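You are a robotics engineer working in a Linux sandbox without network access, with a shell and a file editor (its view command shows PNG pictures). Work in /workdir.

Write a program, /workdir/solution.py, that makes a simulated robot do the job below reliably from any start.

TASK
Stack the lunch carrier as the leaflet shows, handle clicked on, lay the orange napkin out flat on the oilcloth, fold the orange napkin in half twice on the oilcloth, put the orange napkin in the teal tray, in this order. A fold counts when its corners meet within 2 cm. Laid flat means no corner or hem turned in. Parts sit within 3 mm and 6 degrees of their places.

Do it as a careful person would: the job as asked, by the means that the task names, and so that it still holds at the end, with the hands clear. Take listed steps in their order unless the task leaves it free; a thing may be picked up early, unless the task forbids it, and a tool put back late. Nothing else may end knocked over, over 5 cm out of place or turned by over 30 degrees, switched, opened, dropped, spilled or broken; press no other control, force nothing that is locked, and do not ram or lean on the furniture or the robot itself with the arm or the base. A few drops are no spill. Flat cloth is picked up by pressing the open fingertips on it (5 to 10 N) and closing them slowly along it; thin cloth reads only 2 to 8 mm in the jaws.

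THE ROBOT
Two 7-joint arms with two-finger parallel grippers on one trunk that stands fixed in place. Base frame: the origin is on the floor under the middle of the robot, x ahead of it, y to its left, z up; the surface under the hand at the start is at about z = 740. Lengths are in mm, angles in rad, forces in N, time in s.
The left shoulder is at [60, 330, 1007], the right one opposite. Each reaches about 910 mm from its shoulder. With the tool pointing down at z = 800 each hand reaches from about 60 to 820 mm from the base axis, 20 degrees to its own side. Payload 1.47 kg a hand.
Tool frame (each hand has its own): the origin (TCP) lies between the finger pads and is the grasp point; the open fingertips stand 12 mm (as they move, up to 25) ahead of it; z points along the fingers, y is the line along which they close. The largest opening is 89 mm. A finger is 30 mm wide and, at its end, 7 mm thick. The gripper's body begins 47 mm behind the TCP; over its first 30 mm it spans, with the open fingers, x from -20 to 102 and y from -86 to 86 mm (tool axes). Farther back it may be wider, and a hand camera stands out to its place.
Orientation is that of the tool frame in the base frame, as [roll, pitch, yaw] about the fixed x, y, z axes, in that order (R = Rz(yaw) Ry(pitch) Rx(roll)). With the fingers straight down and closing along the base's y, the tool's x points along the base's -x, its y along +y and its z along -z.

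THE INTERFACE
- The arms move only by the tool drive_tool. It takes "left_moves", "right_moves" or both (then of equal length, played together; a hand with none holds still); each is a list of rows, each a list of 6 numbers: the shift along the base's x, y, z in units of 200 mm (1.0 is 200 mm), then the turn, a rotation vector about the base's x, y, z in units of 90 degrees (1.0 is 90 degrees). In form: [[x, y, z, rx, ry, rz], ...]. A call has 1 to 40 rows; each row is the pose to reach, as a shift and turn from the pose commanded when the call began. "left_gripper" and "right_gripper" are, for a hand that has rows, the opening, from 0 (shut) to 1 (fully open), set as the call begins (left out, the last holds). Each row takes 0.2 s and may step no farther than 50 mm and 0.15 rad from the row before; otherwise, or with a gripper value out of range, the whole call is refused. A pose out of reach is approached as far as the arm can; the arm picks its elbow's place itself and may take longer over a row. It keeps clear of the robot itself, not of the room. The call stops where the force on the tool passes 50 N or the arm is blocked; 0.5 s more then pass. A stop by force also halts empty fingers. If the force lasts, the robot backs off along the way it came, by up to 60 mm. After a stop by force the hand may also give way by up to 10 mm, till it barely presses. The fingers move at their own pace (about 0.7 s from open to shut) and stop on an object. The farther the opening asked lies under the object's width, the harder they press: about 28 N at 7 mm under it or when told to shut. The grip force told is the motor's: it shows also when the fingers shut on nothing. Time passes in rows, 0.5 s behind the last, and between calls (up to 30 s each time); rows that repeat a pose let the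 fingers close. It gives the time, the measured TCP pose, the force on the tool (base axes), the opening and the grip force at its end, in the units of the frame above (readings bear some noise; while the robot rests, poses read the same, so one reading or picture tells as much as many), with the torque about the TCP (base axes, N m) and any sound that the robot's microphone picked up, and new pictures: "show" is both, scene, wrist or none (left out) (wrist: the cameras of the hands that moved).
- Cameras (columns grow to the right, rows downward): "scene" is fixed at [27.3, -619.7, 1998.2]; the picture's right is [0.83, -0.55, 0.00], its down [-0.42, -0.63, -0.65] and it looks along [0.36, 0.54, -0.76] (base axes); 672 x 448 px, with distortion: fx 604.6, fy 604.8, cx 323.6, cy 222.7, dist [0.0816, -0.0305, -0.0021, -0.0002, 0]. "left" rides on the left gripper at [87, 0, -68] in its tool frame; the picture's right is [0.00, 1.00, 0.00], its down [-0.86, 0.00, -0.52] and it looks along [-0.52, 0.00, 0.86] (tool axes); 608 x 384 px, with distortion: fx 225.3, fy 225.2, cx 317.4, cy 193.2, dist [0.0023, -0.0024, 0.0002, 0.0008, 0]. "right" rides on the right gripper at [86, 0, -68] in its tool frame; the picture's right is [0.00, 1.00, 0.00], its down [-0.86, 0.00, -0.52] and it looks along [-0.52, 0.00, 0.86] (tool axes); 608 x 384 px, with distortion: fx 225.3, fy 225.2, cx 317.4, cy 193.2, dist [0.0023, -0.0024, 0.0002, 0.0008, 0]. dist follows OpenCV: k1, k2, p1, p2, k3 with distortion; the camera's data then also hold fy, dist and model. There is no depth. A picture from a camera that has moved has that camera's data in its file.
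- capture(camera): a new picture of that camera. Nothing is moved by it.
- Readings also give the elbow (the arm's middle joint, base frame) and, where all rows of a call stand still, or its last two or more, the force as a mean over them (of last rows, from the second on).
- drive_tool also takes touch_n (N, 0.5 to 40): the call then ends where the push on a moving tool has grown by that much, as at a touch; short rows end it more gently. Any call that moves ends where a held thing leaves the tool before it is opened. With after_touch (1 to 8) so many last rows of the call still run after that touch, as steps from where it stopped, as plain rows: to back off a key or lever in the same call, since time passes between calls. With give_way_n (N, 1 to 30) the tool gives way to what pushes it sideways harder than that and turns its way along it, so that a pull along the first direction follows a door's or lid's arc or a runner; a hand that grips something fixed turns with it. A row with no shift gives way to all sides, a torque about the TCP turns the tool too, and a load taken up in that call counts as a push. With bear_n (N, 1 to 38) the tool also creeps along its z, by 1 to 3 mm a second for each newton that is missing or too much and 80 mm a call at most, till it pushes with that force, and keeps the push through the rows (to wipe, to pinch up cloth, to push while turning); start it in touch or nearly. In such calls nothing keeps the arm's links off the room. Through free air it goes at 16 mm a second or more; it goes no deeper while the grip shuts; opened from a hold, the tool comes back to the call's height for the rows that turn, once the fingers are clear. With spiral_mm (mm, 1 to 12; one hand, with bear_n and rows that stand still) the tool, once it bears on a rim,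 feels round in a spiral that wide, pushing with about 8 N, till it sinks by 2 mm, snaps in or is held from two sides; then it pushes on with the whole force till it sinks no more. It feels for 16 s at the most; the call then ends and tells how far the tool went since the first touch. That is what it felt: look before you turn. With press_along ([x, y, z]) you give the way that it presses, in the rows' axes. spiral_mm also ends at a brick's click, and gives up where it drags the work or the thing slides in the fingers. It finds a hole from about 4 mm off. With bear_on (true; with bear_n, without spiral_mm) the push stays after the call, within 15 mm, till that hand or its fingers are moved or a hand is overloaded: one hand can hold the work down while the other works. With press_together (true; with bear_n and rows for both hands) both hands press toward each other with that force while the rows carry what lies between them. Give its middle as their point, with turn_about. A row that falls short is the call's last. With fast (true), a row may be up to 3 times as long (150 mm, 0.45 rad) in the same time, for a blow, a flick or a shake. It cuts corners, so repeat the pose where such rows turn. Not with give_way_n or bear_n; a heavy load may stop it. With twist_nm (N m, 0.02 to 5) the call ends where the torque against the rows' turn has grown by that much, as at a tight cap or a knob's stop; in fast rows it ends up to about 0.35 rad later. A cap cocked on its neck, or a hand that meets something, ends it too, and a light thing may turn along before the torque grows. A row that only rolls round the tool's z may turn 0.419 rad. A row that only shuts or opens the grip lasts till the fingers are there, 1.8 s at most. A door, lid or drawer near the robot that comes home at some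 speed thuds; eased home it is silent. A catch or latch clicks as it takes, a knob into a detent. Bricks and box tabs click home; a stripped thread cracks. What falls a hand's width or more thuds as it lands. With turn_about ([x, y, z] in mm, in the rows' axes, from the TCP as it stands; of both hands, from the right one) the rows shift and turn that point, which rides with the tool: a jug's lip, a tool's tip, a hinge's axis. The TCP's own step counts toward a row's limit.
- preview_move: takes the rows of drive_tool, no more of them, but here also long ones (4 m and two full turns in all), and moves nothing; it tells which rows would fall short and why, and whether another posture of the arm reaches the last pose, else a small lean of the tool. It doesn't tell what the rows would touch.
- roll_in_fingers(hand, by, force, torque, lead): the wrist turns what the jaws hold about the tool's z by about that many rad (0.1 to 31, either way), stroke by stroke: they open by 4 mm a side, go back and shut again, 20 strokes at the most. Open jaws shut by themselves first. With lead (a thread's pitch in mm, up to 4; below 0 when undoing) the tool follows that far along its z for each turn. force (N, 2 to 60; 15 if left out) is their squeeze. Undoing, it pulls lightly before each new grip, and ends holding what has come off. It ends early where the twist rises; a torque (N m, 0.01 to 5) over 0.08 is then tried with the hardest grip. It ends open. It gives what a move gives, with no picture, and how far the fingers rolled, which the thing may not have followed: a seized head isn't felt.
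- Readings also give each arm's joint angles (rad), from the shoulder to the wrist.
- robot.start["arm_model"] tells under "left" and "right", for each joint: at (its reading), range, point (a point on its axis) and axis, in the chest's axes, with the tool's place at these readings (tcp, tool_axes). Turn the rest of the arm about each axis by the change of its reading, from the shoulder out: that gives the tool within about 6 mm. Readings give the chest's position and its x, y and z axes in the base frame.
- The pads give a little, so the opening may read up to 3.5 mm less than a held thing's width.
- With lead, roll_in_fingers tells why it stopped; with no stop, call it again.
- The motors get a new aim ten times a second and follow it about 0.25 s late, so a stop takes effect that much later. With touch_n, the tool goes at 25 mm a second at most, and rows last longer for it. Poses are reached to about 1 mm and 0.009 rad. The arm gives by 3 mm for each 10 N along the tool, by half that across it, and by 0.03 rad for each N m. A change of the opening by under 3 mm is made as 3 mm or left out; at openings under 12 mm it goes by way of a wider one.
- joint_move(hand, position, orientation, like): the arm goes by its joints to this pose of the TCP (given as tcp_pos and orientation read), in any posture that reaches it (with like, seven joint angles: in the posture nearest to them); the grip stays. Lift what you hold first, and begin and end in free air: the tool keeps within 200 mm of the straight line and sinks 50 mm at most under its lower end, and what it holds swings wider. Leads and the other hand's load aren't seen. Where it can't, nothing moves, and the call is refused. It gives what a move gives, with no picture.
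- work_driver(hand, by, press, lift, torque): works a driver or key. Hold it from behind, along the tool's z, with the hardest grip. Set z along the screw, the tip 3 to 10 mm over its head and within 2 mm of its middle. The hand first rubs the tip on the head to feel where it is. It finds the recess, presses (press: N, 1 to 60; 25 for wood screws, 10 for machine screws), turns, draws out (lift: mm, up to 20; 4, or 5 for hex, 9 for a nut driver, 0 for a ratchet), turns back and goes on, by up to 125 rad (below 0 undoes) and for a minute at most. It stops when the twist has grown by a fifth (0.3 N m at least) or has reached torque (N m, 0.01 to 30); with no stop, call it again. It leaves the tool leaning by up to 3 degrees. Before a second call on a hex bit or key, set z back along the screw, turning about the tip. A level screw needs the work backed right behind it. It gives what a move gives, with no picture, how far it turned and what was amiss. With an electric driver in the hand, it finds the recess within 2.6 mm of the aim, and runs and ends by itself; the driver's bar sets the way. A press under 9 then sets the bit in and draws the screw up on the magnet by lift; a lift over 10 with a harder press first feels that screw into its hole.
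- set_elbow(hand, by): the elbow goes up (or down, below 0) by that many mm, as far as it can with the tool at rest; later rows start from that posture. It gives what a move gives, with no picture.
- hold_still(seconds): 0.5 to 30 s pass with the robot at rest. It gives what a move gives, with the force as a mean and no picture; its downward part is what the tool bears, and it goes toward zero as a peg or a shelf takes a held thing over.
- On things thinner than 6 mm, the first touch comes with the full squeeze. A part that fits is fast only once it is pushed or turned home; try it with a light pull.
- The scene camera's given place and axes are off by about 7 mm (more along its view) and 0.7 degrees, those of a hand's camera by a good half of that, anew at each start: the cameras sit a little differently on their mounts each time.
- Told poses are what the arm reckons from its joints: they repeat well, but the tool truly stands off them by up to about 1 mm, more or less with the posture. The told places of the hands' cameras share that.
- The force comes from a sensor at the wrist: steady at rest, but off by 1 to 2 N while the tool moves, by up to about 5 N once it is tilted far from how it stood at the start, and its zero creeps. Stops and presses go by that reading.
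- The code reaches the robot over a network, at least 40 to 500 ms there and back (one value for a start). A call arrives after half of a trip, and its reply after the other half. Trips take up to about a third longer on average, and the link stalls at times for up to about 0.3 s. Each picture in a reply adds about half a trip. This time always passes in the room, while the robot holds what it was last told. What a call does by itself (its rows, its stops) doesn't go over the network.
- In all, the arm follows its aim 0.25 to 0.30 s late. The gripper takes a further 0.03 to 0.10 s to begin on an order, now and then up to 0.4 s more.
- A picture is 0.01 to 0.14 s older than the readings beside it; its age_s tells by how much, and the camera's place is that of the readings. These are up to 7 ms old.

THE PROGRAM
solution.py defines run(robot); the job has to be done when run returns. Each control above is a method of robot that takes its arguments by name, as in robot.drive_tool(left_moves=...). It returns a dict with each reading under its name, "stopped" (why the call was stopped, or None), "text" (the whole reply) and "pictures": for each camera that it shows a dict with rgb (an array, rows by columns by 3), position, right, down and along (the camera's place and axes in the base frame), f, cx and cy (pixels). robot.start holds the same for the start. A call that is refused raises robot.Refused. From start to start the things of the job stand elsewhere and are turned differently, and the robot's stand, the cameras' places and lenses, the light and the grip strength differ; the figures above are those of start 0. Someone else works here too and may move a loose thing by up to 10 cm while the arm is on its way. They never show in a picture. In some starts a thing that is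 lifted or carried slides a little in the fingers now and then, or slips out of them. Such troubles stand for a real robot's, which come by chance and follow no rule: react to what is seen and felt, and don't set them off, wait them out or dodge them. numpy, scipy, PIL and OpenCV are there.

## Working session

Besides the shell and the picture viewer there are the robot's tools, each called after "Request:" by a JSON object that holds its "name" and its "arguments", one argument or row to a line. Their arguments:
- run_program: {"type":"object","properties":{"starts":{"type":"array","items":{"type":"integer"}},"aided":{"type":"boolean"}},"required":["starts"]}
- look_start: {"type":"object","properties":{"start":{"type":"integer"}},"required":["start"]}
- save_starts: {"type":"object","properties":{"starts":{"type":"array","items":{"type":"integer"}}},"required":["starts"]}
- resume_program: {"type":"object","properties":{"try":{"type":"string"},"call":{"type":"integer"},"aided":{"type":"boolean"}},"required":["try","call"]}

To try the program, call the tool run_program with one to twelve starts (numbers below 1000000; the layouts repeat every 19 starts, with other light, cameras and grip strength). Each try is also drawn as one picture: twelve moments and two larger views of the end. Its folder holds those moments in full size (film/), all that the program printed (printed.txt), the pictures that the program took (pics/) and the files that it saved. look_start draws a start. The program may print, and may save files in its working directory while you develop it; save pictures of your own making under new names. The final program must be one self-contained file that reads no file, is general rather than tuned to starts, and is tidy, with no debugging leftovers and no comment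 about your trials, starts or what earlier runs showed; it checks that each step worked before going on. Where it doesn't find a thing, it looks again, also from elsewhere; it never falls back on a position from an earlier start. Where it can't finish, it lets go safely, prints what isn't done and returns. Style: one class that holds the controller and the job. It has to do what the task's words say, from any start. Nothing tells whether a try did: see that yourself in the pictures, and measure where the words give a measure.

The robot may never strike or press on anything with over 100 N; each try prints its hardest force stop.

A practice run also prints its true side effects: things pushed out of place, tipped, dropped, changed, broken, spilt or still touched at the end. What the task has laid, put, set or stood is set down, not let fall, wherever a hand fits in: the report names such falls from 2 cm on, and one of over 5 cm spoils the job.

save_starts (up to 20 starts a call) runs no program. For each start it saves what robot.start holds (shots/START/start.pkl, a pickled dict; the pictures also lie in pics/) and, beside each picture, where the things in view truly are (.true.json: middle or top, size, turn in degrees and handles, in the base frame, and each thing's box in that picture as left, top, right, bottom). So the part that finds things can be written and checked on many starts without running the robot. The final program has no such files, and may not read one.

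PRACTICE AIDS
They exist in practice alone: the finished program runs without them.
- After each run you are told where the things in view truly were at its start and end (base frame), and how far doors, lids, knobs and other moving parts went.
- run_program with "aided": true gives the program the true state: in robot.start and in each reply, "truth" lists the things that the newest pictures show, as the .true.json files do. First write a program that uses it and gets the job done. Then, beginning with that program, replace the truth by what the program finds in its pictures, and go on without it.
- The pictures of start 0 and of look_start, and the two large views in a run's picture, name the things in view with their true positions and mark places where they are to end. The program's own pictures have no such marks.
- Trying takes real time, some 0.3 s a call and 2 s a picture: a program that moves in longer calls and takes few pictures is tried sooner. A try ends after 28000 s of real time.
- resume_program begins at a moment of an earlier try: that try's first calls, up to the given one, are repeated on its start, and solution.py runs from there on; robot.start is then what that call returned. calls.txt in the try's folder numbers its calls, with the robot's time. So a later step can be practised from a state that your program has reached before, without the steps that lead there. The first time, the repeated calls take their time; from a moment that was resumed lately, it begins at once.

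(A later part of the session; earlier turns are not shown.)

View /workdir/tmp/a.png

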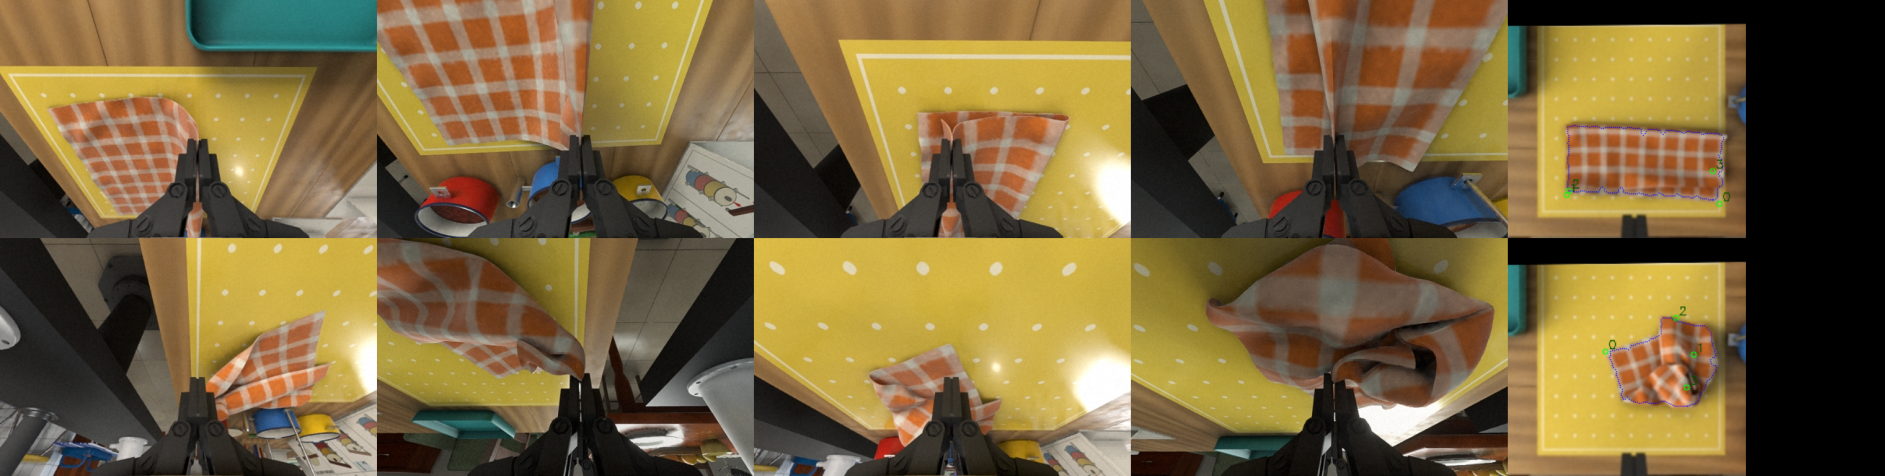

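```bash
cd /workdir; ls; wc -l src/*.py; cat src/00_head.py src/10_motion.py
```

```text
bak
build.py
cal0.py
cal1.py
cal2.py
core.py
dev.py
e1.py
exp.py
exp_base.py
geo.py
job.py
lg
lib0.py
meas.py
off.py
pics
runs
shots
solution.py
src
start0
sub.py
t1.py
t2.py
t3.py
tl.py
tmp
  241 src/00_head.py
  175 src/10_motion.py
  206 src/20_camera.py
   66 src/30_edges.py
  195 src/40_parts.py
  317 src/50_carrier.py
   64 src/60_cloth.py
   24 src/90_run.py
 1288 total
"""Stack the lunch carrier, then spread the napkin, fold it twice and lay it in the tray.

Lengths are in mm and angles in degrees unless a name says otherwise. A pose is a pair
(position, rotation matrix) in the base frame.
"""
from types import SimpleNamespace

import cv2
import numpy as np
from scipy import ndimage
from scipy.optimize import least_squares
from scipy.spatial.transform import Rotation

LEFT, RIGHT = "left", "right"
OTHER = {LEFT: RIGHT, RIGHT: LEFT}
X, Y, UP = np.eye(3)
TABLE = 740.0

# The robot.
SHOULDER = {LEFT: np.array([60.0, 330.0, 1007.0]), RIGHT: np.array([60.0, -330.0, 1007.0])}
ARM_LENGTH, WRIST_OFFSET, TOOL_LENGTH = 648.0, 76.0, 247.0
FULL_GAP, FINGER_HALF_WIDTH = 89.0, 14.0
DOWN = np.diag([-1.0, 1.0, -1.0])
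CAMERA_PLACE = np.array([86.5, 0.0, -68.0])
CAMERA_ALONG = np.array([-0.518, 0.0, 0.855])
SAFE_HEIGHT = 1005.0

# The things of the job.
OILCLOTH_HALF = np.array([200.0, 190.0])
DOT_PITCH = np.array([40.0, 38.0])
POT_RADIUS, POT_HEIGHT, RIM_RADIUS = 55.5, 54.0, 53.3
ROD_OFFSET, ROD_HEIGHT = 68.0, 191.0
SOCKET_OFFSET, SOCKET_HEIGHT = 80.0, 45.0
TIER, HANDLE_FOOT, SPOON_FOOT = 48.0, 177.0, 4.0
CARRIER, RED, YELLOW, LID, HANDLE, SPOON = "carrier", "red pot", "yellow pot", "lid", "handle", "spoon"

# How the inside of an edge differs from its outside.
ANY, DARK, REDDISH, GREEN = range(4)


def vec(*values):
    return np.array(values, float)


def norm(v):
    return np.linalg.norm(v, axis=-1)


def unit(v):
    v = np.asarray(v, float)
    return v / np.maximum(norm(v), 1e-9)[..., None]


def at_height(point, z):
    return vec(point[0], point[1], z)


def heading(v):
    return np.degrees(np.arctan2(v[1], v[0]))


def toward(angle):
    return vec(np.cos(np.radians(angle)), np.sin(np.radians(angle)), 0.0)


def wrap(value, period=360.0):
    return (value + period / 2) % period - period / 2


def turn(axis, angle):
    return Rotation.from_rotvec(unit(axis) * np.radians(angle)).as_matrix()


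def facing(yaw, pitch=0.0):
    """Tool pointing down, its camera looking toward yaw; pitch tips the fingers to the camera's side."""
    return turn(UP, yaw) @ turn(Y, pitch) @ DOWN


def axes(z, x):
    """Rotation with the given z axis and an x axis as near to x as it can be."""
    y = unit(np.cross(z, x))
    return np.column_stack([np.cross(y, unit(z)), y, unit(z)])


def apply(pose, points):
    return np.asarray(points, float) @ pose[1].T + pose[0]


def chain(a, b):
    return apply(a, b[0]), a[1] @ b[1]


def inverse(pose):
    return -pose[1].T @ pose[0], pose[1].T


def shifted(pose, by):
    return pose[0] + by, pose[1]


def nudged(pose, change):
    """The pose after a shift (first three values) and a turn in rad (last three) along its own axes."""
    return chain(pose, (change[:3], Rotation.from_rotvec(change[3:]).as_matrix()))


def angle_between(a, b):
    return np.degrees(Rotation.from_matrix(a @ b.T).magnitude())


def box_corners(xs, ys, zs):
    return np.array([(x, y, z) for x in xs for y in ys for z in zs], float)


def grid(xs, ys, z):
    return np.stack(np.broadcast_arrays(np.asarray(xs, float)[:, None], np.asarray(ys, float)[None, :], z), -1)


def edge_rows(points, tangents, tube=0.0, section=(0, 0), contrast=ANY, end=(0, 0, 0)):
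    """Samples of an edge; seen from above, its outside lies to the right of the tangent.

    The edge may be the outline of a bar with a rounding radius (tube) and a half width and height (section).
    The edge across a bar's end gives the way that the end faces.
    """
    tangents = tangents + 0 * points
    up = np.where(abs(tangents[:, 2:]) > 0.9, Y, UP)
    return np.column_stack([points, tangents, section[0] * np.cross(tangents, up), section[1] * up,
                            np.tile([*end, tube, contrast], (len(points), 1))])


def ring(radius, count):
    return radius * np.array([toward(angle) for angle in np.arange(count) * 360 / count])


def circle_edge(centre, radius, count, sense=1, **profile):
    return edge_rows(centre + ring(radius, count), np.cross(UP, ring(sense, count)), **profile)


def line_edge(start, stop, count, **profile):
    return edge_rows(np.linspace(start, stop, 2 * count + 1)[1::2], unit(np.subtract(stop, start)), **profile)


def both_sides(start, stop, count, **profile):
    return np.vstack([line_edge(start, stop, count, **profile), line_edge(stop, start, count, **profile)])


def shape(*edges, body_height=-np.inf):
    """The edges of a part in its own frame; a pot-wide body of this height may hide some."""
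    return SimpleNamespace(edges=np.vstack(edges), body_height=body_height)


def rim_edges(foot):
    return np.vstack([circle_edge((foot + 52.8) * UP, RIM_RADIUS, 48, sense, section=(1.45, 1.1), contrast=DARK)
                      for sense in (1, -1)])


def ear_edges(z):
    """The two flat ears that take the rods, along x."""
    corners = vec((59, -11, 0), (79, -11, 0), (79, 11, 0), (59, 11, 0))
    return np.vstack([line_edge(side * a + z * UP, side * b + z * UP, 8)
                      for side in (1, -1) for a, b in zip(corners, corners[1:])])


def rod_edges(z):
    """The topmost ears, at a height, and the rods above them."""
    rods = [both_sides((x, 0, z + 12), (x, 0, ROD_HEIGHT - 12), int((ROD_HEIGHT - z) / 10), tube=3)
            for x in (ROD_OFFSET, -ROD_OFFSET)]
    return np.vstack(rods + [ear_edges(z)])


def knob_edges(foot):
    return circle_edge((foot + 26) * UP, 8.8, 12, tube=2, contrast=DARK)


def disc_edges(foot):
    return circle_edge((foot + 7.6) * UP, 55.2, 48, tube=1)


def bar_edges(foot):
    """The handle's bar, along x; the caps under it end at its foot."""
    middle, profile = (foot + 22) * UP, dict(tube=4.5, contrast=REDDISH)
    ends = [line_edge(middle + 72.5 * x - 4 * along, middle + 72.5 * x + 4 * along, 8, section=(0, 3.3), end=x, **profile)
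            for x in (X, -X) for along in (Y, UP)]
    return np.vstack(ends + [both_sides(middle - 72 * X, middle + 72 * X, 24, section=(4.2, 3.3), **profile)])


def grip_edges():
    """The spoon's green grip, which rises along z from its end."""
    ends = [line_edge(4 * UP - 2 * along, 4 * UP + 2 * along, 5, tube=4, contrast=GREEN, end=-UP) for along in (X, Y)]
    return np.vstack(ends + [both_sides(6 * UP, 82 * UP, 20, tube=6, contrast=GREEN)])


def bowl_edges():
    """The rim of the spoon's bowl, which is wide along x and hollow toward -y."""
    flat = vec((16, 0, 0), (0, 0, 24), (0, 0, 0))
    return edge_rows(ring(1, 24) @ flat + (0, -1, 128), unit(np.cross(UP, ring(1, 24)) @ flat))


RIM = shape(rim_edges(0))
EARS = shape(ear_edges(45.6), body_height=POT_HEIGHT)
POT = shape(RIM.edges, EARS.edges, *[circle_edge(vec(x, 0, 45.6), 4, 8) for x in (ROD_OFFSET, -ROD_OFFSET)],
            body_height=POT_HEIGHT)
DISC, KNOB = shape(disc_edges(0)), shape(knob_edges(0))
SOCKET = shape(circle_edge(vec(0, SOCKET_OFFSET, SOCKET_HEIGHT), 7.5, 16, contrast=DARK))
BAR, GRIP = shape(bar_edges(0)), shape(grip_edges())
SHAPES = {RED: POT, YELLOW: POT, LID: shape(DISC.edges, KNOB.edges), HANDLE: BAR,
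          SPOON: shape(GRIP.edges, bowl_edges())}

# Convex pieces that cover what a held part hides from the camera.
POT_BULK = [np.vstack([ring(POT_RADIUS, 24) + z * UP for z in (0, POT_HEIGHT)]),
            box_corners((-79, 79), (-11, 11), (43, 46))]
BULK = {RED: POT_BULK, YELLOW: POT_BULK, LID: [SHAPES[LID].edges[:, :3]],
        HANDLE: [box_corners((-77, 77), (-9, 9), (0, 30))],
        SPOON: [box_corners((-6, 6), (-6, 6), (0, 104)), box_corners((-16, 16), (-6, 8), (104, 152))]}

# How far a part may be off along and about its own axes when its pose is fitted.
ON_TABLE = (20, 20, 0.3, 0.02, 0.02, 10)
IN_PINCH = (3, 3, 3, 4, 4, 3)

POT_GAP = 24.0
SPOON_WATCH = vec(450, -10, 1010), facing(270, 90)
CALIBRATION_VIEWS = {
    LEFT: [(60, -70, 200, 20), (-90, -30, 280, 10), (0, 110, 110, 20), (0, 0, 250, 10), (-40, 40, 160, 20)],
    RIGHT: [(20, -130, 170, 20), (-150, 20, 110, 15), (-130, -130, 260, 20), (-60, -90, 150, 0), (-60, -90, 230, 20)]}
SEARCH_VIEWS = [(570, -100, 180), (440, -20, 110), (650, -150, 200), (430, -150, 180), (560, 80, 150), (450, 150, 220)]


class LunchJob:
    """The two-arm controller and the job it does."""

    def __init__(self, robot):
        self.robot = robot
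        self.state = dict(robot.start)
        self.mount = {LEFT: np.zeros(6), RIGHT: np.zeros(6)}
        self.oilcloth = None
        self.sound = ""
        self.aim = {}
        self.parts = {}
        self.stack = [CARRIER]
        self.held = {LEFT: None, RIGHT: None}
        self.clicked = False

    # ---------------------------------------------------------------- moving the arms

    def pose(self, hand):
        return (vec(*self.state[hand + "_tcp_pos"]),
                Rotation.from_euler("xyz", self.state[hand + "_orientation"]).as_matrix())

    def gap(self, hand):
        return self.state[hand + "_finger_gap"]

    def force(self, hand):
        return vec(*self.state[hand + "_ft_force"])

    @staticmethod
    def tip_length(gap):
        """How far the fingertips stand ahead of the TCP at this opening."""
        return np.sqrt(55.0 ** 2 - (gap / 2 - 9) ** 2) - 30

    @staticmethod
    def lean_and_twist(rotation):
        """Split a tool rotation into a lean from straight down (rotation vector) and a twist, in rad."""
        axis = np.cross(-UP, rotation[:, 2])
        lean = unit(axis) * np.arctan2(norm(axis), -rotation[2, 2])
        rest = Rotation.from_rotvec(-lean).as_matrix() @ rotation @ DOWN
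        return lean, np.arctan2(rest[1, 0], rest[0, 0])

    @staticmethod
    def wrist(hand, pose):
        """Where the forearm ends when the tool has this pose."""
        along = pose[1][:, 2]
        flange = pose[0] - TOOL_LENGTH * along
        back = SHOULDER[hand] - flange
        return flange + WRIST_OFFSET * unit(back - (back @ along) * along)

    def spare_reach(self, hand, pose):
        return ARM_LENGTH - norm(self.wrist(hand, pose) - SHOULDER[hand])

    def spare_twist(self, hand, pose):
        """Roughly how many degrees the last joint stays from its stops at this pose."""
        twist = np.degrees(self.lean_and_twist(pose[1])[1])
        return abs(wrap(twist - heading(pose[0] - SHOULDER[hand])))

    def tracks(self, goals, step, other_way=False):
        """Cut the hands' lists of poses into rows, turning each wrist the way that its last joint should allow."""
        legs = {}
        for hand, poses in goals.items():
            position, rotation = self.pose(hand)
            lean, twist = self.lean_and_twist(rotation)
            last_joint = self.state[hand + "_joint angles"][6] * (1 if hand == RIGHT else -1)
            middle = twist + last_joint - np.radians(heading(position - SHOULDER[hand]))
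            legs[hand] = [np.r_[position, lean, twist]]
            for position, rotation in poses:
                lean, new = self.lean_and_twist(rotation)
                near = twist + wrap(new - twist, 2 * np.pi)
                centre = middle + np.radians(heading(position - SHOULDER[hand]))
                if abs(near - twist) > 0.3:
                    near = centre + wrap(new - centre, 2 * np.pi)
                    near -= other_way * 2 * np.pi * np.sign(near - twist)
                twist = near
                legs[hand].append(np.r_[position, lean, twist])
        rows = {hand: [] for hand in goals}
        for k in range(len(next(iter(goals.values())))):
            changes = {hand: leg[k + 1] - leg[k] for hand, leg in legs.items()}
            count = 1 + int(max(max(norm(d[:3]) / step, (norm(d[3:6]) + abs(d[6])) / max(0.13, step / 350))
                                for d in changes.values()))
            for hand, change in changes.items():
                for q in legs[hand][k] + np.arange(1, count + 1)[:, None] / count * change:
                    rotation = Rotation.from_rotvec(q[3:6]) * Rotation.from_rotvec(q[6] * UP)
                    rows[hand].append((q[:3], rotation.as_matrix() @ DOWN))
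        return rows

    def commanded(self, hand):
        """The pose that the next rows will count from."""
        return self.aim[hand] if hand in self.aim and self.error(hand, self.aim[hand]) < 3 else self.pose(hand)

    def drive(self, **arguments):
        reply = self.robot.drive_tool(**arguments)
        self.state.update(reply)
        self.sound = str(reply.get("heard", ""))
        if reply["stopped"] or "bear_n" in arguments:
            self.aim.clear()
        return reply["stopped"]

    @staticmethod
    def as_rows(origin, track):
        return np.array([np.r_[(p - origin[0]) / 200, Rotation.from_matrix(r @ origin[1].T).as_rotvec() / (np.pi / 2)]
                         for p, r in track])

    def can_follow(self, hand, poses, other_way=False):
        """Ask the robot whether an arm could follow these poses."""
        track = self.tracks({hand: poses}, 45, other_way)[hand]
        rows = self.as_rows(self.commanded(hand), track[::-(len(track) // 40 + 1)][::-1])
        try:
            return "every row is in reach" in self.robot.preview_move(**{hand + "_moves": rows.tolist()})["text"]
        except self.robot.Refused:
            return False

    def move_both(self, goals, gaps=None, step=45.0, rest=0, other_way=False, **options):
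        """Lead the hands through their poses together; returns why the motion stopped early, or None."""
        tracks = {hand: rows + rows[-1:] * rest for hand, rows in self.tracks(goals, step, other_way).items()}
        origin = {hand: self.commanded(hand) for hand in goals}
        arguments = {hand + "_gripper": float(np.clip(gap / FULL_GAP, 0, 1)) for hand, gap in (gaps or {}).items()}
        while any(tracks.values()):
            rows = {hand: self.as_rows(origin[hand], track[:40]) for hand, track in tracks.items()}
            count = min(int(np.cumprod(norm(r[:, 3:]) < 1.6).sum()) for r in rows.values())
            stopped = self.drive(**{hand + "_moves": r[:count].tolist() for hand, r in rows.items()},
                                 **arguments, **options)
            if stopped:
                return stopped
            origin = {hand: track[count - 1] for hand, track in tracks.items()}
            self.aim.update(origin)
            tracks = {hand: track[count:] for hand, track in tracks.items()}
        return None

    def move(self, hand, *poses, gap=None, **options):
        return self.move_both({hand: poses}, None if gap is None else {hand: gap}, **options)

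    def shift(self, hand, by, **options):
        return self.move(hand, shifted(self.pose(hand), by), **options)

    def set_gap(self, hand, gap, rows=1, **options):
        return self.drive(**{hand + "_moves": [[0.0] * 6] * rows, hand + "_gripper": gap / FULL_GAP}, **options)

    def error(self, hand, pose):
        """Distance from a pose, with each degree counted as 2 mm."""
        here = self.pose(hand)
        return max(norm(here[0] - pose[0]), 2 * angle_between(here[1], pose[1]))

    def settle(self, hand, pose, tolerance=1.0):
        """Close in on a pose in free air."""
        for _ in range(3):
            if self.error(hand, pose) < tolerance:
                break
            self.move(hand, pose, step=20, rest=1)

    def within_reach(self, hand, pose):
        """The pose, drawn toward the shoulder as far as the arm needs."""
        inward = unit(at_height(SHOULDER[hand] - pose[0], 0))
        for _ in range(60):
            if self.spare_reach(hand, pose) > 6:
                break
            pose = shifted(pose, 4 * inward)
        return pose

    def column(self, hand, pose, height):
        """Poses that rise from a pose to a height, as steeply as the arm's reach allows."""
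        levels = np.linspace(pose[0][2], height, int(max(height - pose[0][2], 0) / 43) + 2)[1:]
        return [self.within_reach(hand, (at_height(pose[0], z), pose[1])) for z in levels if z > pose[0][2] + 1]

    def go(self, hand, *poses, **options):
        """Move through free air; anything that stops the arm is an error."""
        stopped = self.move(hand, *poses, **options)
        if stopped:
            raise RuntimeError(f"the {hand} arm was stopped: {stopped}")

    def travel(self, hand, pose, height=SAFE_HEIGHT, **options):
        """Go to a pose by way of a height that clears everything on the table."""
        poses = self.column(hand, self.pose(hand), height) + self.column(hand, pose, height)[::-1] + [pose]
        turning = angle_between(pose[1], self.pose(hand)[1]) > 20
        other_way = turning and not self.can_follow(hand, poses) and self.can_follow(hand, poses, True)
        self.go(hand, *poses, rest=2, other_way=other_way, **options)
        if self.error(hand, pose) > 8:
            self.rearrange(hand, pose)

    def rearrange(self, hand, pose):
        """Let the arm take another posture for a pose in free air that it fell short of."""
        try:
            self.state.update(self.robot.joint_move(
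                hand=hand, position=pose[0].tolist(), orientation=Rotation.from_matrix(pose[1]).as_euler("xyz").tolist()))
        except self.robot.Refused as reason:
            raise RuntimeError(f"the {hand} arm can't reach its goal: {reason}") from None

    def park(self, hand):
        side = np.sign(SHOULDER[hand][1])
        self.travel(hand, (vec(420, 480 * side, SAFE_HEIGHT + 20), facing(180)))
```

```bash
cd /workdir; cat src/20_camera.py src/60_cloth.py src/90_run.py; cat dev.py build.py exp_base.py; cat e1.py
```

```text
    # ---------------------------------------------------------------- pictures

    def make_view(self, hand, picture):
        left, _, right = np.linalg.svd(np.column_stack([picture["right"], picture["down"], picture["along"]]))
        told = vec(*picture["position"]), left @ right
        view = SimpleNamespace(
            hand=hand, told=told, pose=nudged(told, self.mount[hand]), tool=self.pose(hand), gap=self.gap(hand),
            image=cv2.GaussianBlur(picture["rgb"].astype(np.float32), (0, 0), 0.7), dist=vec(*picture["dist"]),
            matrix=np.array([[picture["f"], 0, picture["cx"]], [0, picture["fy"], picture["cy"]], [0, 0, 1.0]]))
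        view.free = self.beside_fingers(view)
        return view

    def look(self, hand):
        return self.make_view(hand, self.robot.capture(camera=hand)["pictures"][hand])

    def lookout(self, hand, target, height, rotation):
        """Tool pose at a height from which the hand's camera looks at a target, as nearly as the arm can."""
        eye, along = rotation @ CAMERA_PLACE, rotation @ CAMERA_ALONG
        return self.within_reach(hand, (target + along * (height + eye[2] - target[2]) / along[2] - eye, rotation))

    def look_at(self, hand, target, height, rotation, **options):
        self.travel(hand, self.lookout(hand, target, height, rotation), **options)
        return self.look(hand)

    @staticmethod
    def project(view, points):
        q = (points - view.pose[0]) @ view.pose[1]
        x, y = (np.clip(q[..., k] / np.maximum(q[..., 2], 1e-3), -2.5, 2.5) for k in (0, 1))
        k1, k2, p1, p2 = view.dist[:4]
        r2 = x * x + y * y
        radial = 1 + k1 * r2 + k2 * r2 * r2
        bent = np.stack([x * radial + 2 * p1 * x * y + p2 * (r2 + 2 * x * x),
                         y * radial + 2 * p2 * x * y + p1 * (r2 + 2 * y * y)], -1)
        return bent * np.diag(view.matrix)[:2] + view.matrix[:2, 2]

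    @staticmethod
    def rays(view, pixels):
        flat = cv2.undistortPoints(np.asarray(pixels, float).reshape(-1, 1, 2), view.matrix, view.dist)[:, 0]
        return unit(np.column_stack([flat, np.ones(len(flat))]) @ view.pose[1].T)

    def on_level(self, view, pixels, z):
        rays = self.rays(view, pixels)
        return view.pose[0] + rays * ((z - view.pose[0][2]) / np.minimum(rays[:, 2:], -1e-3))

    @staticmethod
    def pick(image, pixels):
        """Values of an image at pixels of any array shape; zero outside it."""
        flat = pixels.reshape(-1, 2).astype(np.float32)
        padded = np.pad(flat, ((0, -len(flat) % 256), (0, 0))).reshape(-1, 256, 2)
        values = cv2.remap(image, padded, None, cv2.INTER_LINEAR).reshape(-1, *image.shape[2:])
        return values[:len(flat)].reshape(pixels.shape[:-1] + image.shape[2:])

    def colours(self, view, points):
        """The colours seen toward points, and which of these are in the picture and clear of the fingers."""
        pixels = self.project(view, points)
        return self.pick(view.image, pixels), self.pick(view.free, pixels) > 0.99

    def gripper_boxes(self, gap):
        """Rough boxes round the fingers and their links, as (x, y, z) ranges in the tool frame."""
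        tip, inner = self.tip_length(gap), gap / 2
        boxes = [((-45, 45), (-55, 55), (-240, -88))]
        for side in (1, -1):
            boxes += [((-16, 16), (side * inner, side * (inner + 8)), (tip - 22, tip)),
                      ((-16, 16), (side * inner, side * (inner + 14)), (tip - 45, tip - 22)),
                      ((-20, 20), (side * (inner - 4), side * (inner + 24)), (tip - 62, tip - 45)),
                      ((-20, 20), (0, side * (inner + 42)), (-88, tip - 62))]
        return boxes

    def beside_fingers(self, view):
        """Mask of the part of a hand's picture that its own gripper leaves free."""
        free = np.ones(view.image.shape[:2], np.uint8)
        for box in self.gripper_boxes(view.gap)[1:] + [((-37, 37), (-40, 40), (-80, -76))]:
            corners = self.project(view, apply(view.tool, box_corners(*box)))
            cv2.fillConvexPoly(free, cv2.convexHull(corners.astype(np.int32)), 0)
        free[-30:] = 0
        return cv2.erode(free, np.ones((7, 7), np.uint8), borderValue=0).astype(np.float32)

    @staticmethod
    def tints(colours):
        """Log ratios of red and of blue to green, and log brightness."""
        log = np.log(colours + 8)
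        return log[..., 0] - log[..., 1], log[..., 2] - log[..., 1], log[..., 1]

    def top_view(self, view, z):
        """A level over the table as a grid of spots 2 mm apart, their colours and which of them are in view."""
        spots = grid(np.arange(280, 900, 2), np.arange(-460, 800, 2), z)
        return (spots, *self.colours(view, spots))

    @staticmethod
    def blobs(mask, least):
        """The connected patches of a mask with at least so many cells, the largest first."""
        labels = ndimage.label(ndimage.binary_opening(mask))[0]
        sizes = np.bincount(labels.ravel())
        return [labels == k for k in np.argsort(-sizes) if k and sizes[k] >= least]

    # ---------------------------------------------------------------- the oilcloth, and the cameras' mounts

    def yellow(self, colours):
        red, blue, light = self.tints(colours)
        return (red > -0.12) & (red < 0.26) & (blue < -0.55 - red) & (light > 4.0)

    def find_dots(self, view):
        """Centres of the oilcloth's dots in a picture."""
        ground = cv2.medianBlur(view.image.astype(np.uint8), 13).astype(np.float32)
        red, blue, _ = self.tints(ground)
        inside = ndimage.binary_erosion((abs(red - 0.07) < 0.22) & (blue < -0.4) & (view.free > 0), iterations=6)
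        rise = view.image[..., 2] - ground[..., 2]
        dots = []
        for v, u in zip(*np.nonzero(inside & (rise > 12) & (rise == ndimage.maximum_filter(rise, 9)))):
            patch = rise[v - 6:v + 7, u - 6:u + 7] - 0.4 * rise[v, u]
            labels = ndimage.label(patch > 0)[0]
            blob = labels == labels[6, 6]
            if blob[1:-1, 1:-1].sum() == blob.sum():
                dots.append(vec(u - 6, v - 6) + ndimage.center_of_mass(blob * patch)[::-1])
        return np.array(dots)

    def camera_from_dots(self, view):
        """The camera's pose in the frame of the dot lattice, and the cells of the dots; None if they are too few."""
        dots = self.find_dots(view)
        if len(dots) < 20:
            return None
        spots = self.on_level(view, dots, TABLE)
        links = (spots[:, None] - spots[None]).reshape(-1, 3)
        links = links[abs(norm(links) - DOT_PITCH.mean()) < 5]
        angle = np.degrees(np.angle(np.sum((links[:, 0] + 1j * links[:, 1]) ** 4))) / 4
        results = []
        for yaw in (angle, angle + 90):
            seed = spots[np.argmin(norm(spots - np.median(spots, 0)))]
            trial = SimpleNamespace(**vars(view))
            trial.pose = chain(inverse((seed, turn(UP, yaw))), view.pose)
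            for radius, tolerance in ((100, 9), (150, 6), (400, 5), (400, 1.5)):
                flat = self.on_level(trial, dots, 0)[:, :2]
                cells = np.round(flat / DOT_PITCH)
                good = (norm(flat) < radius) & (norm(flat - cells * DOT_PITCH) < tolerance)
                if good.sum() < 8:
                    break
                points, start = np.column_stack([cells * DOT_PITCH, 0 * cells[:, 0]])[good], trial.pose

                def misfit(change):
                    trial.pose = nudged(start, change)
                    return (self.project(trial, points) - dots[good]).ravel()

                fit = least_squares(misfit, np.zeros(6), loss="cauchy", f_scale=0.4, x_scale="jac")
                trial.pose = nudged(start, fit.x)
            else:
                results.append((np.median(abs(fit.fun)) * len(dots) / good.sum(), good.sum(), trial.pose, cells[good]))
        best = min(results, key=lambda result: result[0], default=None)
        return best[2:] if best and best[0] < 0.4 and best[1] >= 18 else None

    def solve_mounts(self, sightings):
        """Fit both cameras' mounting errors and the oilcloth's pose to (view, camera pose on the lattice, cells)."""
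        def lattice(view, seen, mount):
            return chain(nudged(view.told, mount), inverse(seen))

        def mounts(x):
            return {LEFT: x[:6], RIGHT: x[6:12]}

        def misfit(x):
            errors = [x[:12] / np.tile([10, 10, 10, 0.03, 0.03, 0.03], 2)]
            for view, seen, _ in sightings:
                eye = nudged(view.told, mounts(x)[view.hand])
                tilt = Rotation.from_matrix(turn(UP, -x[14]) @ eye[1] @ seen[1].T)
                half_turn = turn(UP, 180 * round(tilt.magnitude() / np.pi))
                offset = turn(UP, -x[14]) @ (eye[0] - vec(x[12], x[13], TABLE)) - half_turn @ seen[0]
                errors += [np.r_[wrap(offset[:2], DOT_PITCH), offset[2]] / 0.6,
                           (tilt * Rotation.from_matrix(half_turn)).as_rotvec() / 0.001]
            return np.concatenate(errors)

        first = lattice(*sightings[0][:2], np.zeros(6))
        x = np.r_[np.zeros(12), first[0][:2], wrap(heading(first[1][:, 0]), 180)]
        x = least_squares(misfit, x, loss="soft_l1", f_scale=2, x_scale="jac").x
        self.mount = mounts(x)
        frame = vec(x[12], x[13], TABLE), turn(UP, x[14])
        cells = np.vstack([
            np.round(apply(chain(inverse(frame), lattice(view, seen, self.mount[view.hand])),
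                           np.column_stack([own * DOT_PITCH, 0 * own[:, 0]]))[:, :2] / DOT_PITCH)
            for view, seen, own in sightings])
        middle = [max(range(-8, 9), key=lambda k: np.sum(abs(column - k) <= 4)) for column in cells.T]
        self.oilcloth = apply(frame, np.r_[middle * DOT_PITCH, 0]), frame[1]

    def calibrate(self):
        """Find the oilcloth and learn from its dots how the cameras sit on the hands."""
        self.move_both({hand: [(at_height(self.pose(hand)[0], SAFE_HEIGHT + 30), facing(180))] for hand in OTHER},
                       {hand: 0 for hand in OTHER})
        for target in (vec(540, 300, TABLE), vec(540, 100, TABLE), vec(540, 520, TABLE)):
            spots, colours, seen = self.top_view(self.look_at(LEFT, target, 1060, facing(180, 20)), TABLE)
            cloth = self.blobs(self.yellow(colours) & seen, 10000)
            if cloth:
                break
        else:
            raise RuntimeError("the oilcloth wasn't found")
        middle, sightings = spots[cloth[0]].mean(0), []
        for hand, views in CALIBRATION_VIEWS.items():
            for x, y, yaw, pitch in views:
                view = self.look_at(hand, middle + (x, y, 0), SAFE_HEIGHT, facing(yaw, pitch))
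                seen = self.camera_from_dots(view)
                if seen:
                    sightings.append((view, *seen))
                if sum(sighting[0].hand == hand for sighting in sightings) == 3:
                    break
            if hand == LEFT:
                self.park(hand)
        if {sighting[0].hand for sighting in sightings} != {LEFT, RIGHT}:
            raise RuntimeError("the oilcloth's dots couldn't be made out")
        self.solve_mounts(sightings)


    # ---------------------------------------------------------------- seeing the napkin

    def cloth_in(self, view, z=TABLE + 2):
        """The napkin in a picture, as its outline on a level and more; None if it isn't there."""
        spots, colours, seen = self.top_view(view, z)
        red, blue, light = self.tints(colours)
        seen &= spots[..., 0] > 296
        plaid = 0.39 * np.exp(red) + 0.61 * np.exp(blue)
        wood = seen & (red > 0.08) & (red < 0.36) & (blue > -0.62) & (blue < -0.28)
        plaid -= np.median(plaid[wood]) if wood.any() else 0.87
        orange = ndimage.binary_opening(seen & (plaid > 0.03) & (plaid < 0.3) & (red > 0.45) & (blue < -0.4))
        near = ndimage.distance_transform_edt(~orange) < 13
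        mask = ndimage.binary_opening(seen & near & (orange | (plaid > 0.06)), np.ones((3, 3)))
        for blob in self.blobs(ndimage.binary_fill_holes(ndimage.binary_closing(mask)), 1000):
            if 0.2 < orange[blob].mean() < 0.8:
                border = max(cv2.findContours(blob.astype(np.uint8), cv2.RETR_EXTERNAL, cv2.CHAIN_APPROX_NONE)[0], key=len)
                return SimpleNamespace(spots=spots, mask=blob, seen=seen, outline=spots[border[:, 0, 1], border[:, 0, 0]])
        return None

    @staticmethod
    def bends(cloth, reach=36):
        """For each point of the outline: the angle that the cloth fills there, and the way into it."""
        offsets = grid(*[np.arange(-reach, reach + 1, 2)] * 2, 0)
        disc = (norm(offsets) <= reach) & (norm(offsets) > reach / 3)
        cells = tuple(np.round((cloth.outline - cloth.spots[0, 0]) / 2).astype(int).T[:2])
        sums = [cv2.filter2D(cloth.mask.astype(np.float32), -1, disc * weight, borderType=cv2.BORDER_CONSTANT)[cells]
                for weight in (360 / disc.sum(), *np.moveaxis(offsets, -1, 0))]
        return sums[0], unit(np.column_stack(sums[1:]))

    # ---------------------------------------------------------------- handling cloth

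    def fingertips(self, point, rotation, gap=0):
        """The tool pose that has the lowest edge of the fingertips at a point."""
        edge = -FINGER_HALF_WIDTH * np.clip(4 * rotation[2, 0], -1, 1)
        return point - rotation @ (edge, 0, self.tip_length(gap)), rotation

    def tips(self, hand):
        return apply(self.pose(hand), self.tip_length(self.gap(hand)) * UP)

    def reaching(self, hand, point, yaw, axis=None):
        """The pose with the shut fingertips at a point, leaning toward the shoulder no more than the reach needs."""
        outward = np.cross(point - SHOULDER[hand], UP)
        axis = outward if axis is None else axis * np.sign(axis @ outward)
        for lean in range(0, 70, 2):
            rotation = turn(axis, lean) @ facing(yaw)
            pose = point - self.tip_length(0) * rotation[:, 2], rotation
            if self.spare_reach(hand, pose) > 14:
                break
        return pose

    def pinch(self, hand, point, rotation, gap=40, force=6):
        """Press the open fingertips on the cloth and close them along it."""
        self.go(hand, self.fingertips(point + 14 * UP, rotation, gap), gap=gap, step=30)
        self.move(hand, self.fingertips(at_height(point, TABLE - 6), rotation, gap), touch_n=3, step=10)
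        for opening in (gap, *(g for g in (42, 28, 16, 0) if g < gap - 5)):
            self.set_gap(hand, opening, 2, bear_n=force, press_along=[0, 0, -1])

    def carry(self, paths, yaws, **options):
        """Lead the fingertips of one hand or both through points."""
        stopped = self.move_both({hand: [self.reaching(hand, point, yaws[hand]) for point in path]
                                  for hand, path in paths.items()}, **options)
        if stopped:
            raise RuntimeError(f"the napkin couldn't be carried: {stopped}")

    # ---------------------------------------------------------------- the job

    def attempt(self, step):
        """Run a step and return its result; after trouble, say so and return None."""
        try:
            return step()
        except (RuntimeError, self.robot.Refused) as trouble:
            print("Trouble:", trouble)
            return None

    def achieve(self, lack, step, done, tries=5):
        """Repeat a step till a check shows that it worked; lack says what isn't done otherwise."""
        for _ in range(tries):
            self.attempt(step)
            self.free_hands()
            if self.attempt(done):
                return
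        raise RuntimeError(lack)

    def free_hands(self):
        for hand in 2 * list(OTHER):
            if self.held[hand]:
                self.attempt(lambda: self.put_back(hand))

# ======================================================== development hooks
import pickle, time, traceback
np.set_printoptions(precision=1, suppress=True, linewidth=170)
class Dev(LunchJob):
    count = 0
    def __init__(self, robot):
        super().__init__(robot); self.logf = open('log.txt', 'w'); self.T = {}; self.calls = 0; self.tag = ''
        self.note_truth(robot.start)
        if MEM:
            import base64
            m, st = pickle.loads(base64.b64decode(MEM)); vars(self).update(m); self.state = {**st, **robot.start}; self.count = 0
    def note_truth(self, r):
        self.T.update({t['name']: t for t in r.get('truth') or []})
    def log(self, *a):
        print(f"[{self.state['time_s']:.0f}]", *a, file=self.logf, flush=True)
    def memory(self):
        return {k: v for k, v in vars(self).items() if k not in ('robot', 'state', 'logf')}
    def look(self, hand):
        r = self.robot.capture(camera=hand); self.note_truth(r); pic = r['pictures'][hand]
        who = '/'.join(f.name for f in traceback.extract_stack()[-4:-1])
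        pickle.dump(dict(pic=pic, hand=hand, who=who, memory=self.memory(), truth=r.get('truth'), state={k: v for k, v in self.state.items() if k not in ('pictures', 'text', 'truth')}), open(f'shot_{self.count:03d}.pkl', 'wb'))
        self.log(f'LOOK {self.count:03d}', hand, who); self.count += 1
        return self.make_view(hand, pic)
    def scene(self):
        r = self.robot.capture(camera='scene'); self.note_truth(r); return r
    def drive(self, **a):
        s = super().drive(**a); t = self.state
        who = '/'.join([f.name for f in traceback.extract_stack()[:-1] if f.name not in ('move', 'move_both', 'go', 'drive')][-2:])
        for h in (LEFT, RIGHT):
            if h + '_moves' in a:
                self.log(who, h[0], len(a[h + '_moves']), self.pose(h)[0], 'F', self.force(h), 'gap', self.gap(h), {k: v for k, v in a.items() if not k.endswith(('moves', 'gripper'))} or '', 'STOP ' + s.split('hand):')[-1][:60] if s else '', 'j', np.array(t[h + '_joint angles']))
        extra = [l for l in t['text'].splitlines() if not l.startswith(('time_s', 'left_', 'right_', 'chest', 'left joints allow', 'right joints allow', 'stopped in row'))]
        if extra: self.log('   text:', ' | '.join(extra)[:400])
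        return s
    def gauge(self, hand, views, freedom=IN_PINCH):
        h = self.held[hand]; old = h.pose
        try: super().gauge(hand, views, freedom)
        finally:
            d = chain(inverse(old), h.pose); self.log('   gauge', h.name, d[0], np.degrees(Rotation.from_matrix(d[1]).as_rotvec()), 'support %.2f' % self.support(views, chain(self.pose(hand), h.pose), SHAPES[h.name], 2))
    def spot(self, name, view):
        ok = super().spot(name, view); p = self.parts.get(name)
        self.log('   spot', name, ok, *((p[0], '%.1f' % heading(p[1][:, 0]), p[1][:, 2]) if ok else ()))
        return ok
    def tell(self, *names):
        for n in names:
            t = self.T.get(n); print(n, t and (t.get('centre'), t.get('yaw'), t.get('tilt'), t.get('foot_top_z')))
    def track(self, name, view, *a):
        ok = super().track(name, view, *a); p = self.parts[name]; v = self.past_load(view); o = self.shape_of(name)
        self.log('   track', name, ok, p[0], '%.1f' % heading(p[1][:, 0]), 'support %.2f seen %d/%d' % (self.support([v], p, o), self.trace(v, p, o)[3].sum(), len(o.edges)))
        return ok
    def guard(self, *steps):
        try:
            for step in steps: step()
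        except RuntimeError as e:
            print('FAIL', e); self.log('FAIL', e)
    def nap(self, tag='', hand=None, say=True):
        if hand: self.look(hand)
        else: self.scene()
        t = self.T['orange napkin']; c = np.array(t['own_corners'])
        line = f"{tag} {c.astype(int).tolist()} open {t['lies_open']} top {t['top_z']:.0f} gaps {self.gap(LEFT)} {self.gap(RIGHT)}".replace(', ', ',')
        self.log('NAP', line)
        if say: print(line)
        return c
    def cheat(self):
        self.scene(); self.oilcloth = vec(*self.T['oilcloth']['top']), np.eye(3)
import glob,sys,pickle,base64
s=''.join(open(f).read() for f in sorted(glob.glob('src/*.py')))
open('job.py','w').write(s)
mem='MEM=None\n'
if len(sys.argv)>2:
    run,n=sys.argv[2],int(sys.argv[3]); sh=pickle.load(open(f'runs/{run}/shot_{n:03d}.pkl','rb'))
    mem='MEM=%r\n'%base64.b64encode(pickle.dumps((sh['memory'],sh['state'])))
    t=sh['state']['time_s']; print([l.strip() for l in open(f'runs/{run}/calls.txt') if 'capture' in l and 0<=float(l.split()[1])-t<3], sh['who'])
if len(sys.argv)>1: s+='\n'+open('dev.py').read()+mem+open(sys.argv[1]).read()
open('solution.py','w').write(s)

def tools(j):
    O=j.oilcloth[0]
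    def release(hands,gap=50):
        j.move_both({h:[j.pose(h)] for h in hands},{h:gap for h in hands},rest=1)
        j.move_both({h:[j.within_reach(h,shifted(j.pose(h),z*UP)) for z in (30,110)] for h in hands})
    def grab(hand,p,yaw,gap=40,R=None):
        if R is None: R=j.reaching(hand,p,yaw,axis=toward(yaw+90))[1]
        j.travel(hand,j.within_reach(hand,j.fingertips(p+70*UP,R,gap)),950,gap=gap); j.pinch(hand,p,R,gap)
        print('grab',hand,p[:2],'yaw %.0f'%yaw,'lean %.0f'%angle_between(R,facing(yaw)),'gap',j.gap(hand),'off',j.tips(hand)-p)
    def survey(tag):
        j.travel(RIGHT,(vec(380,-150,1030),facing(270)))
        j.look_at(LEFT,O-135*X,1075,facing(180,17),gap=0); return j.nap(tag)*(1,1,0)+TABLE*UP
    def bar(points,span,az,lean=0,**k):
        """both hands on a line at azimuth az (right to left), through points; cameras outward if lean"""
        goals={}
        for h,s in ((LEFT,1),(RIGHT,-1)):
            goals[h]=[]
            for p in points:
                q=p+s*span/2*toward(az)
                yaw=az+180 if (not lean or h==LEFT) else az
                R=j.reaching(h,q,yaw)[1]
                if lean:
                    R0=facing(yaw,-lean)
                    for extra in range(0,60,2):
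                        R=turn(np.cross(q-SHOULDER[h],UP),extra)@R0
                        if j.spare_reach(h,(q-24.3*R[:,2],R))>14: break
                goals[h].append((q-24.3*R[:,2],R))
        st=j.move_both(goals,**k)
        err=[round(j.error(h,goals[h][-1])) for h in OTHER]
        if st or max(err)>5: print('  short',err,st)
    def drape(hem,way,span,az,lean=0):
        bar([hem-70*way+285*UP],span,az,lean,rest=8); j.nap('hang')
        bar([hem+x*way+z*UP for x,z in ((-10,262),(70,205),(150,135),(185,105))],span,az,lean,step=145,fast=True,rest=1)
        bar([hem+200*way+90*UP],span,az,lean,step=10,rest=1)
        c=j.nap('lower'); j.look(LEFT); j.look(RIGHT)
        low=c[np.argsort(c[:,2])[:2]]; e=at_height(low.mean(0),TABLE); return e
    def close(e,way,span,az,lean=0):
        bar([e+x*way+z*UP for x,z in ((130,90),(75,55),(40,25))],span,az,lean,step=20,rest=1); j.nap('near'); j.look(LEFT); j.look(RIGHT)
        bar([e+32*way+8*UP],span,az,lean,step=10,rest=1); j.nap('down')
    return O,release,grab,survey,bar,drape,close
def run(robot):
    j=Dev(robot); O,release,grab,survey,bar,drape,close=tools(j)
    def main():
        c=j.nap('')*(1,1,0)+TABLE*UP
        u=unit(c[2]-c[3]); d=np.cross(u,UP); a=heading(u)
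        pr=c[3]+24*u+26*d; pl=c[2]-24*u+26*d; span=norm(pl-pr)-3
        grab(LEFT,pl,a+180); grab(RIGHT,pr,a+180)
        m=(pl+pr)/2
        bar([m+vec(30,0,100),m+vec(60,0,285)],span,90)
        e=drape(O+vec(-150,10,0),X,span,90); close(e,X,span,90); release(OTHER)
        c=survey('fold1')
        s=(c[0]+c[3])/2; u=unit(c[1]+c[2]-2*s); d=np.cross(u,UP); a=heading(d)
        pr=s+26*u+24*d; pl=s+26*u+122*d; span=96
        grab(LEFT,pl,a+180,R=facing(a+180,-15)); grab(RIGHT,pr,a,R=facing(a,-20))
        m=(pl+pr)/2
        bar([m+vec(0,30,100),m+vec(0,60,285)],span,a,17)
        for az in (30,60,90): bar([m+vec(0,60,285)],span,az,17)
        e=drape(O+vec(10,-20,0),-X,span,90,17)
        low=j.nap('',say=False)[[1,2]].mean(0); e=at_height(low,TABLE)+73*Y
        close(e,-X,span,90,17); release(OTHER,40)
        survey('fold2')
    j.guard(main)
```

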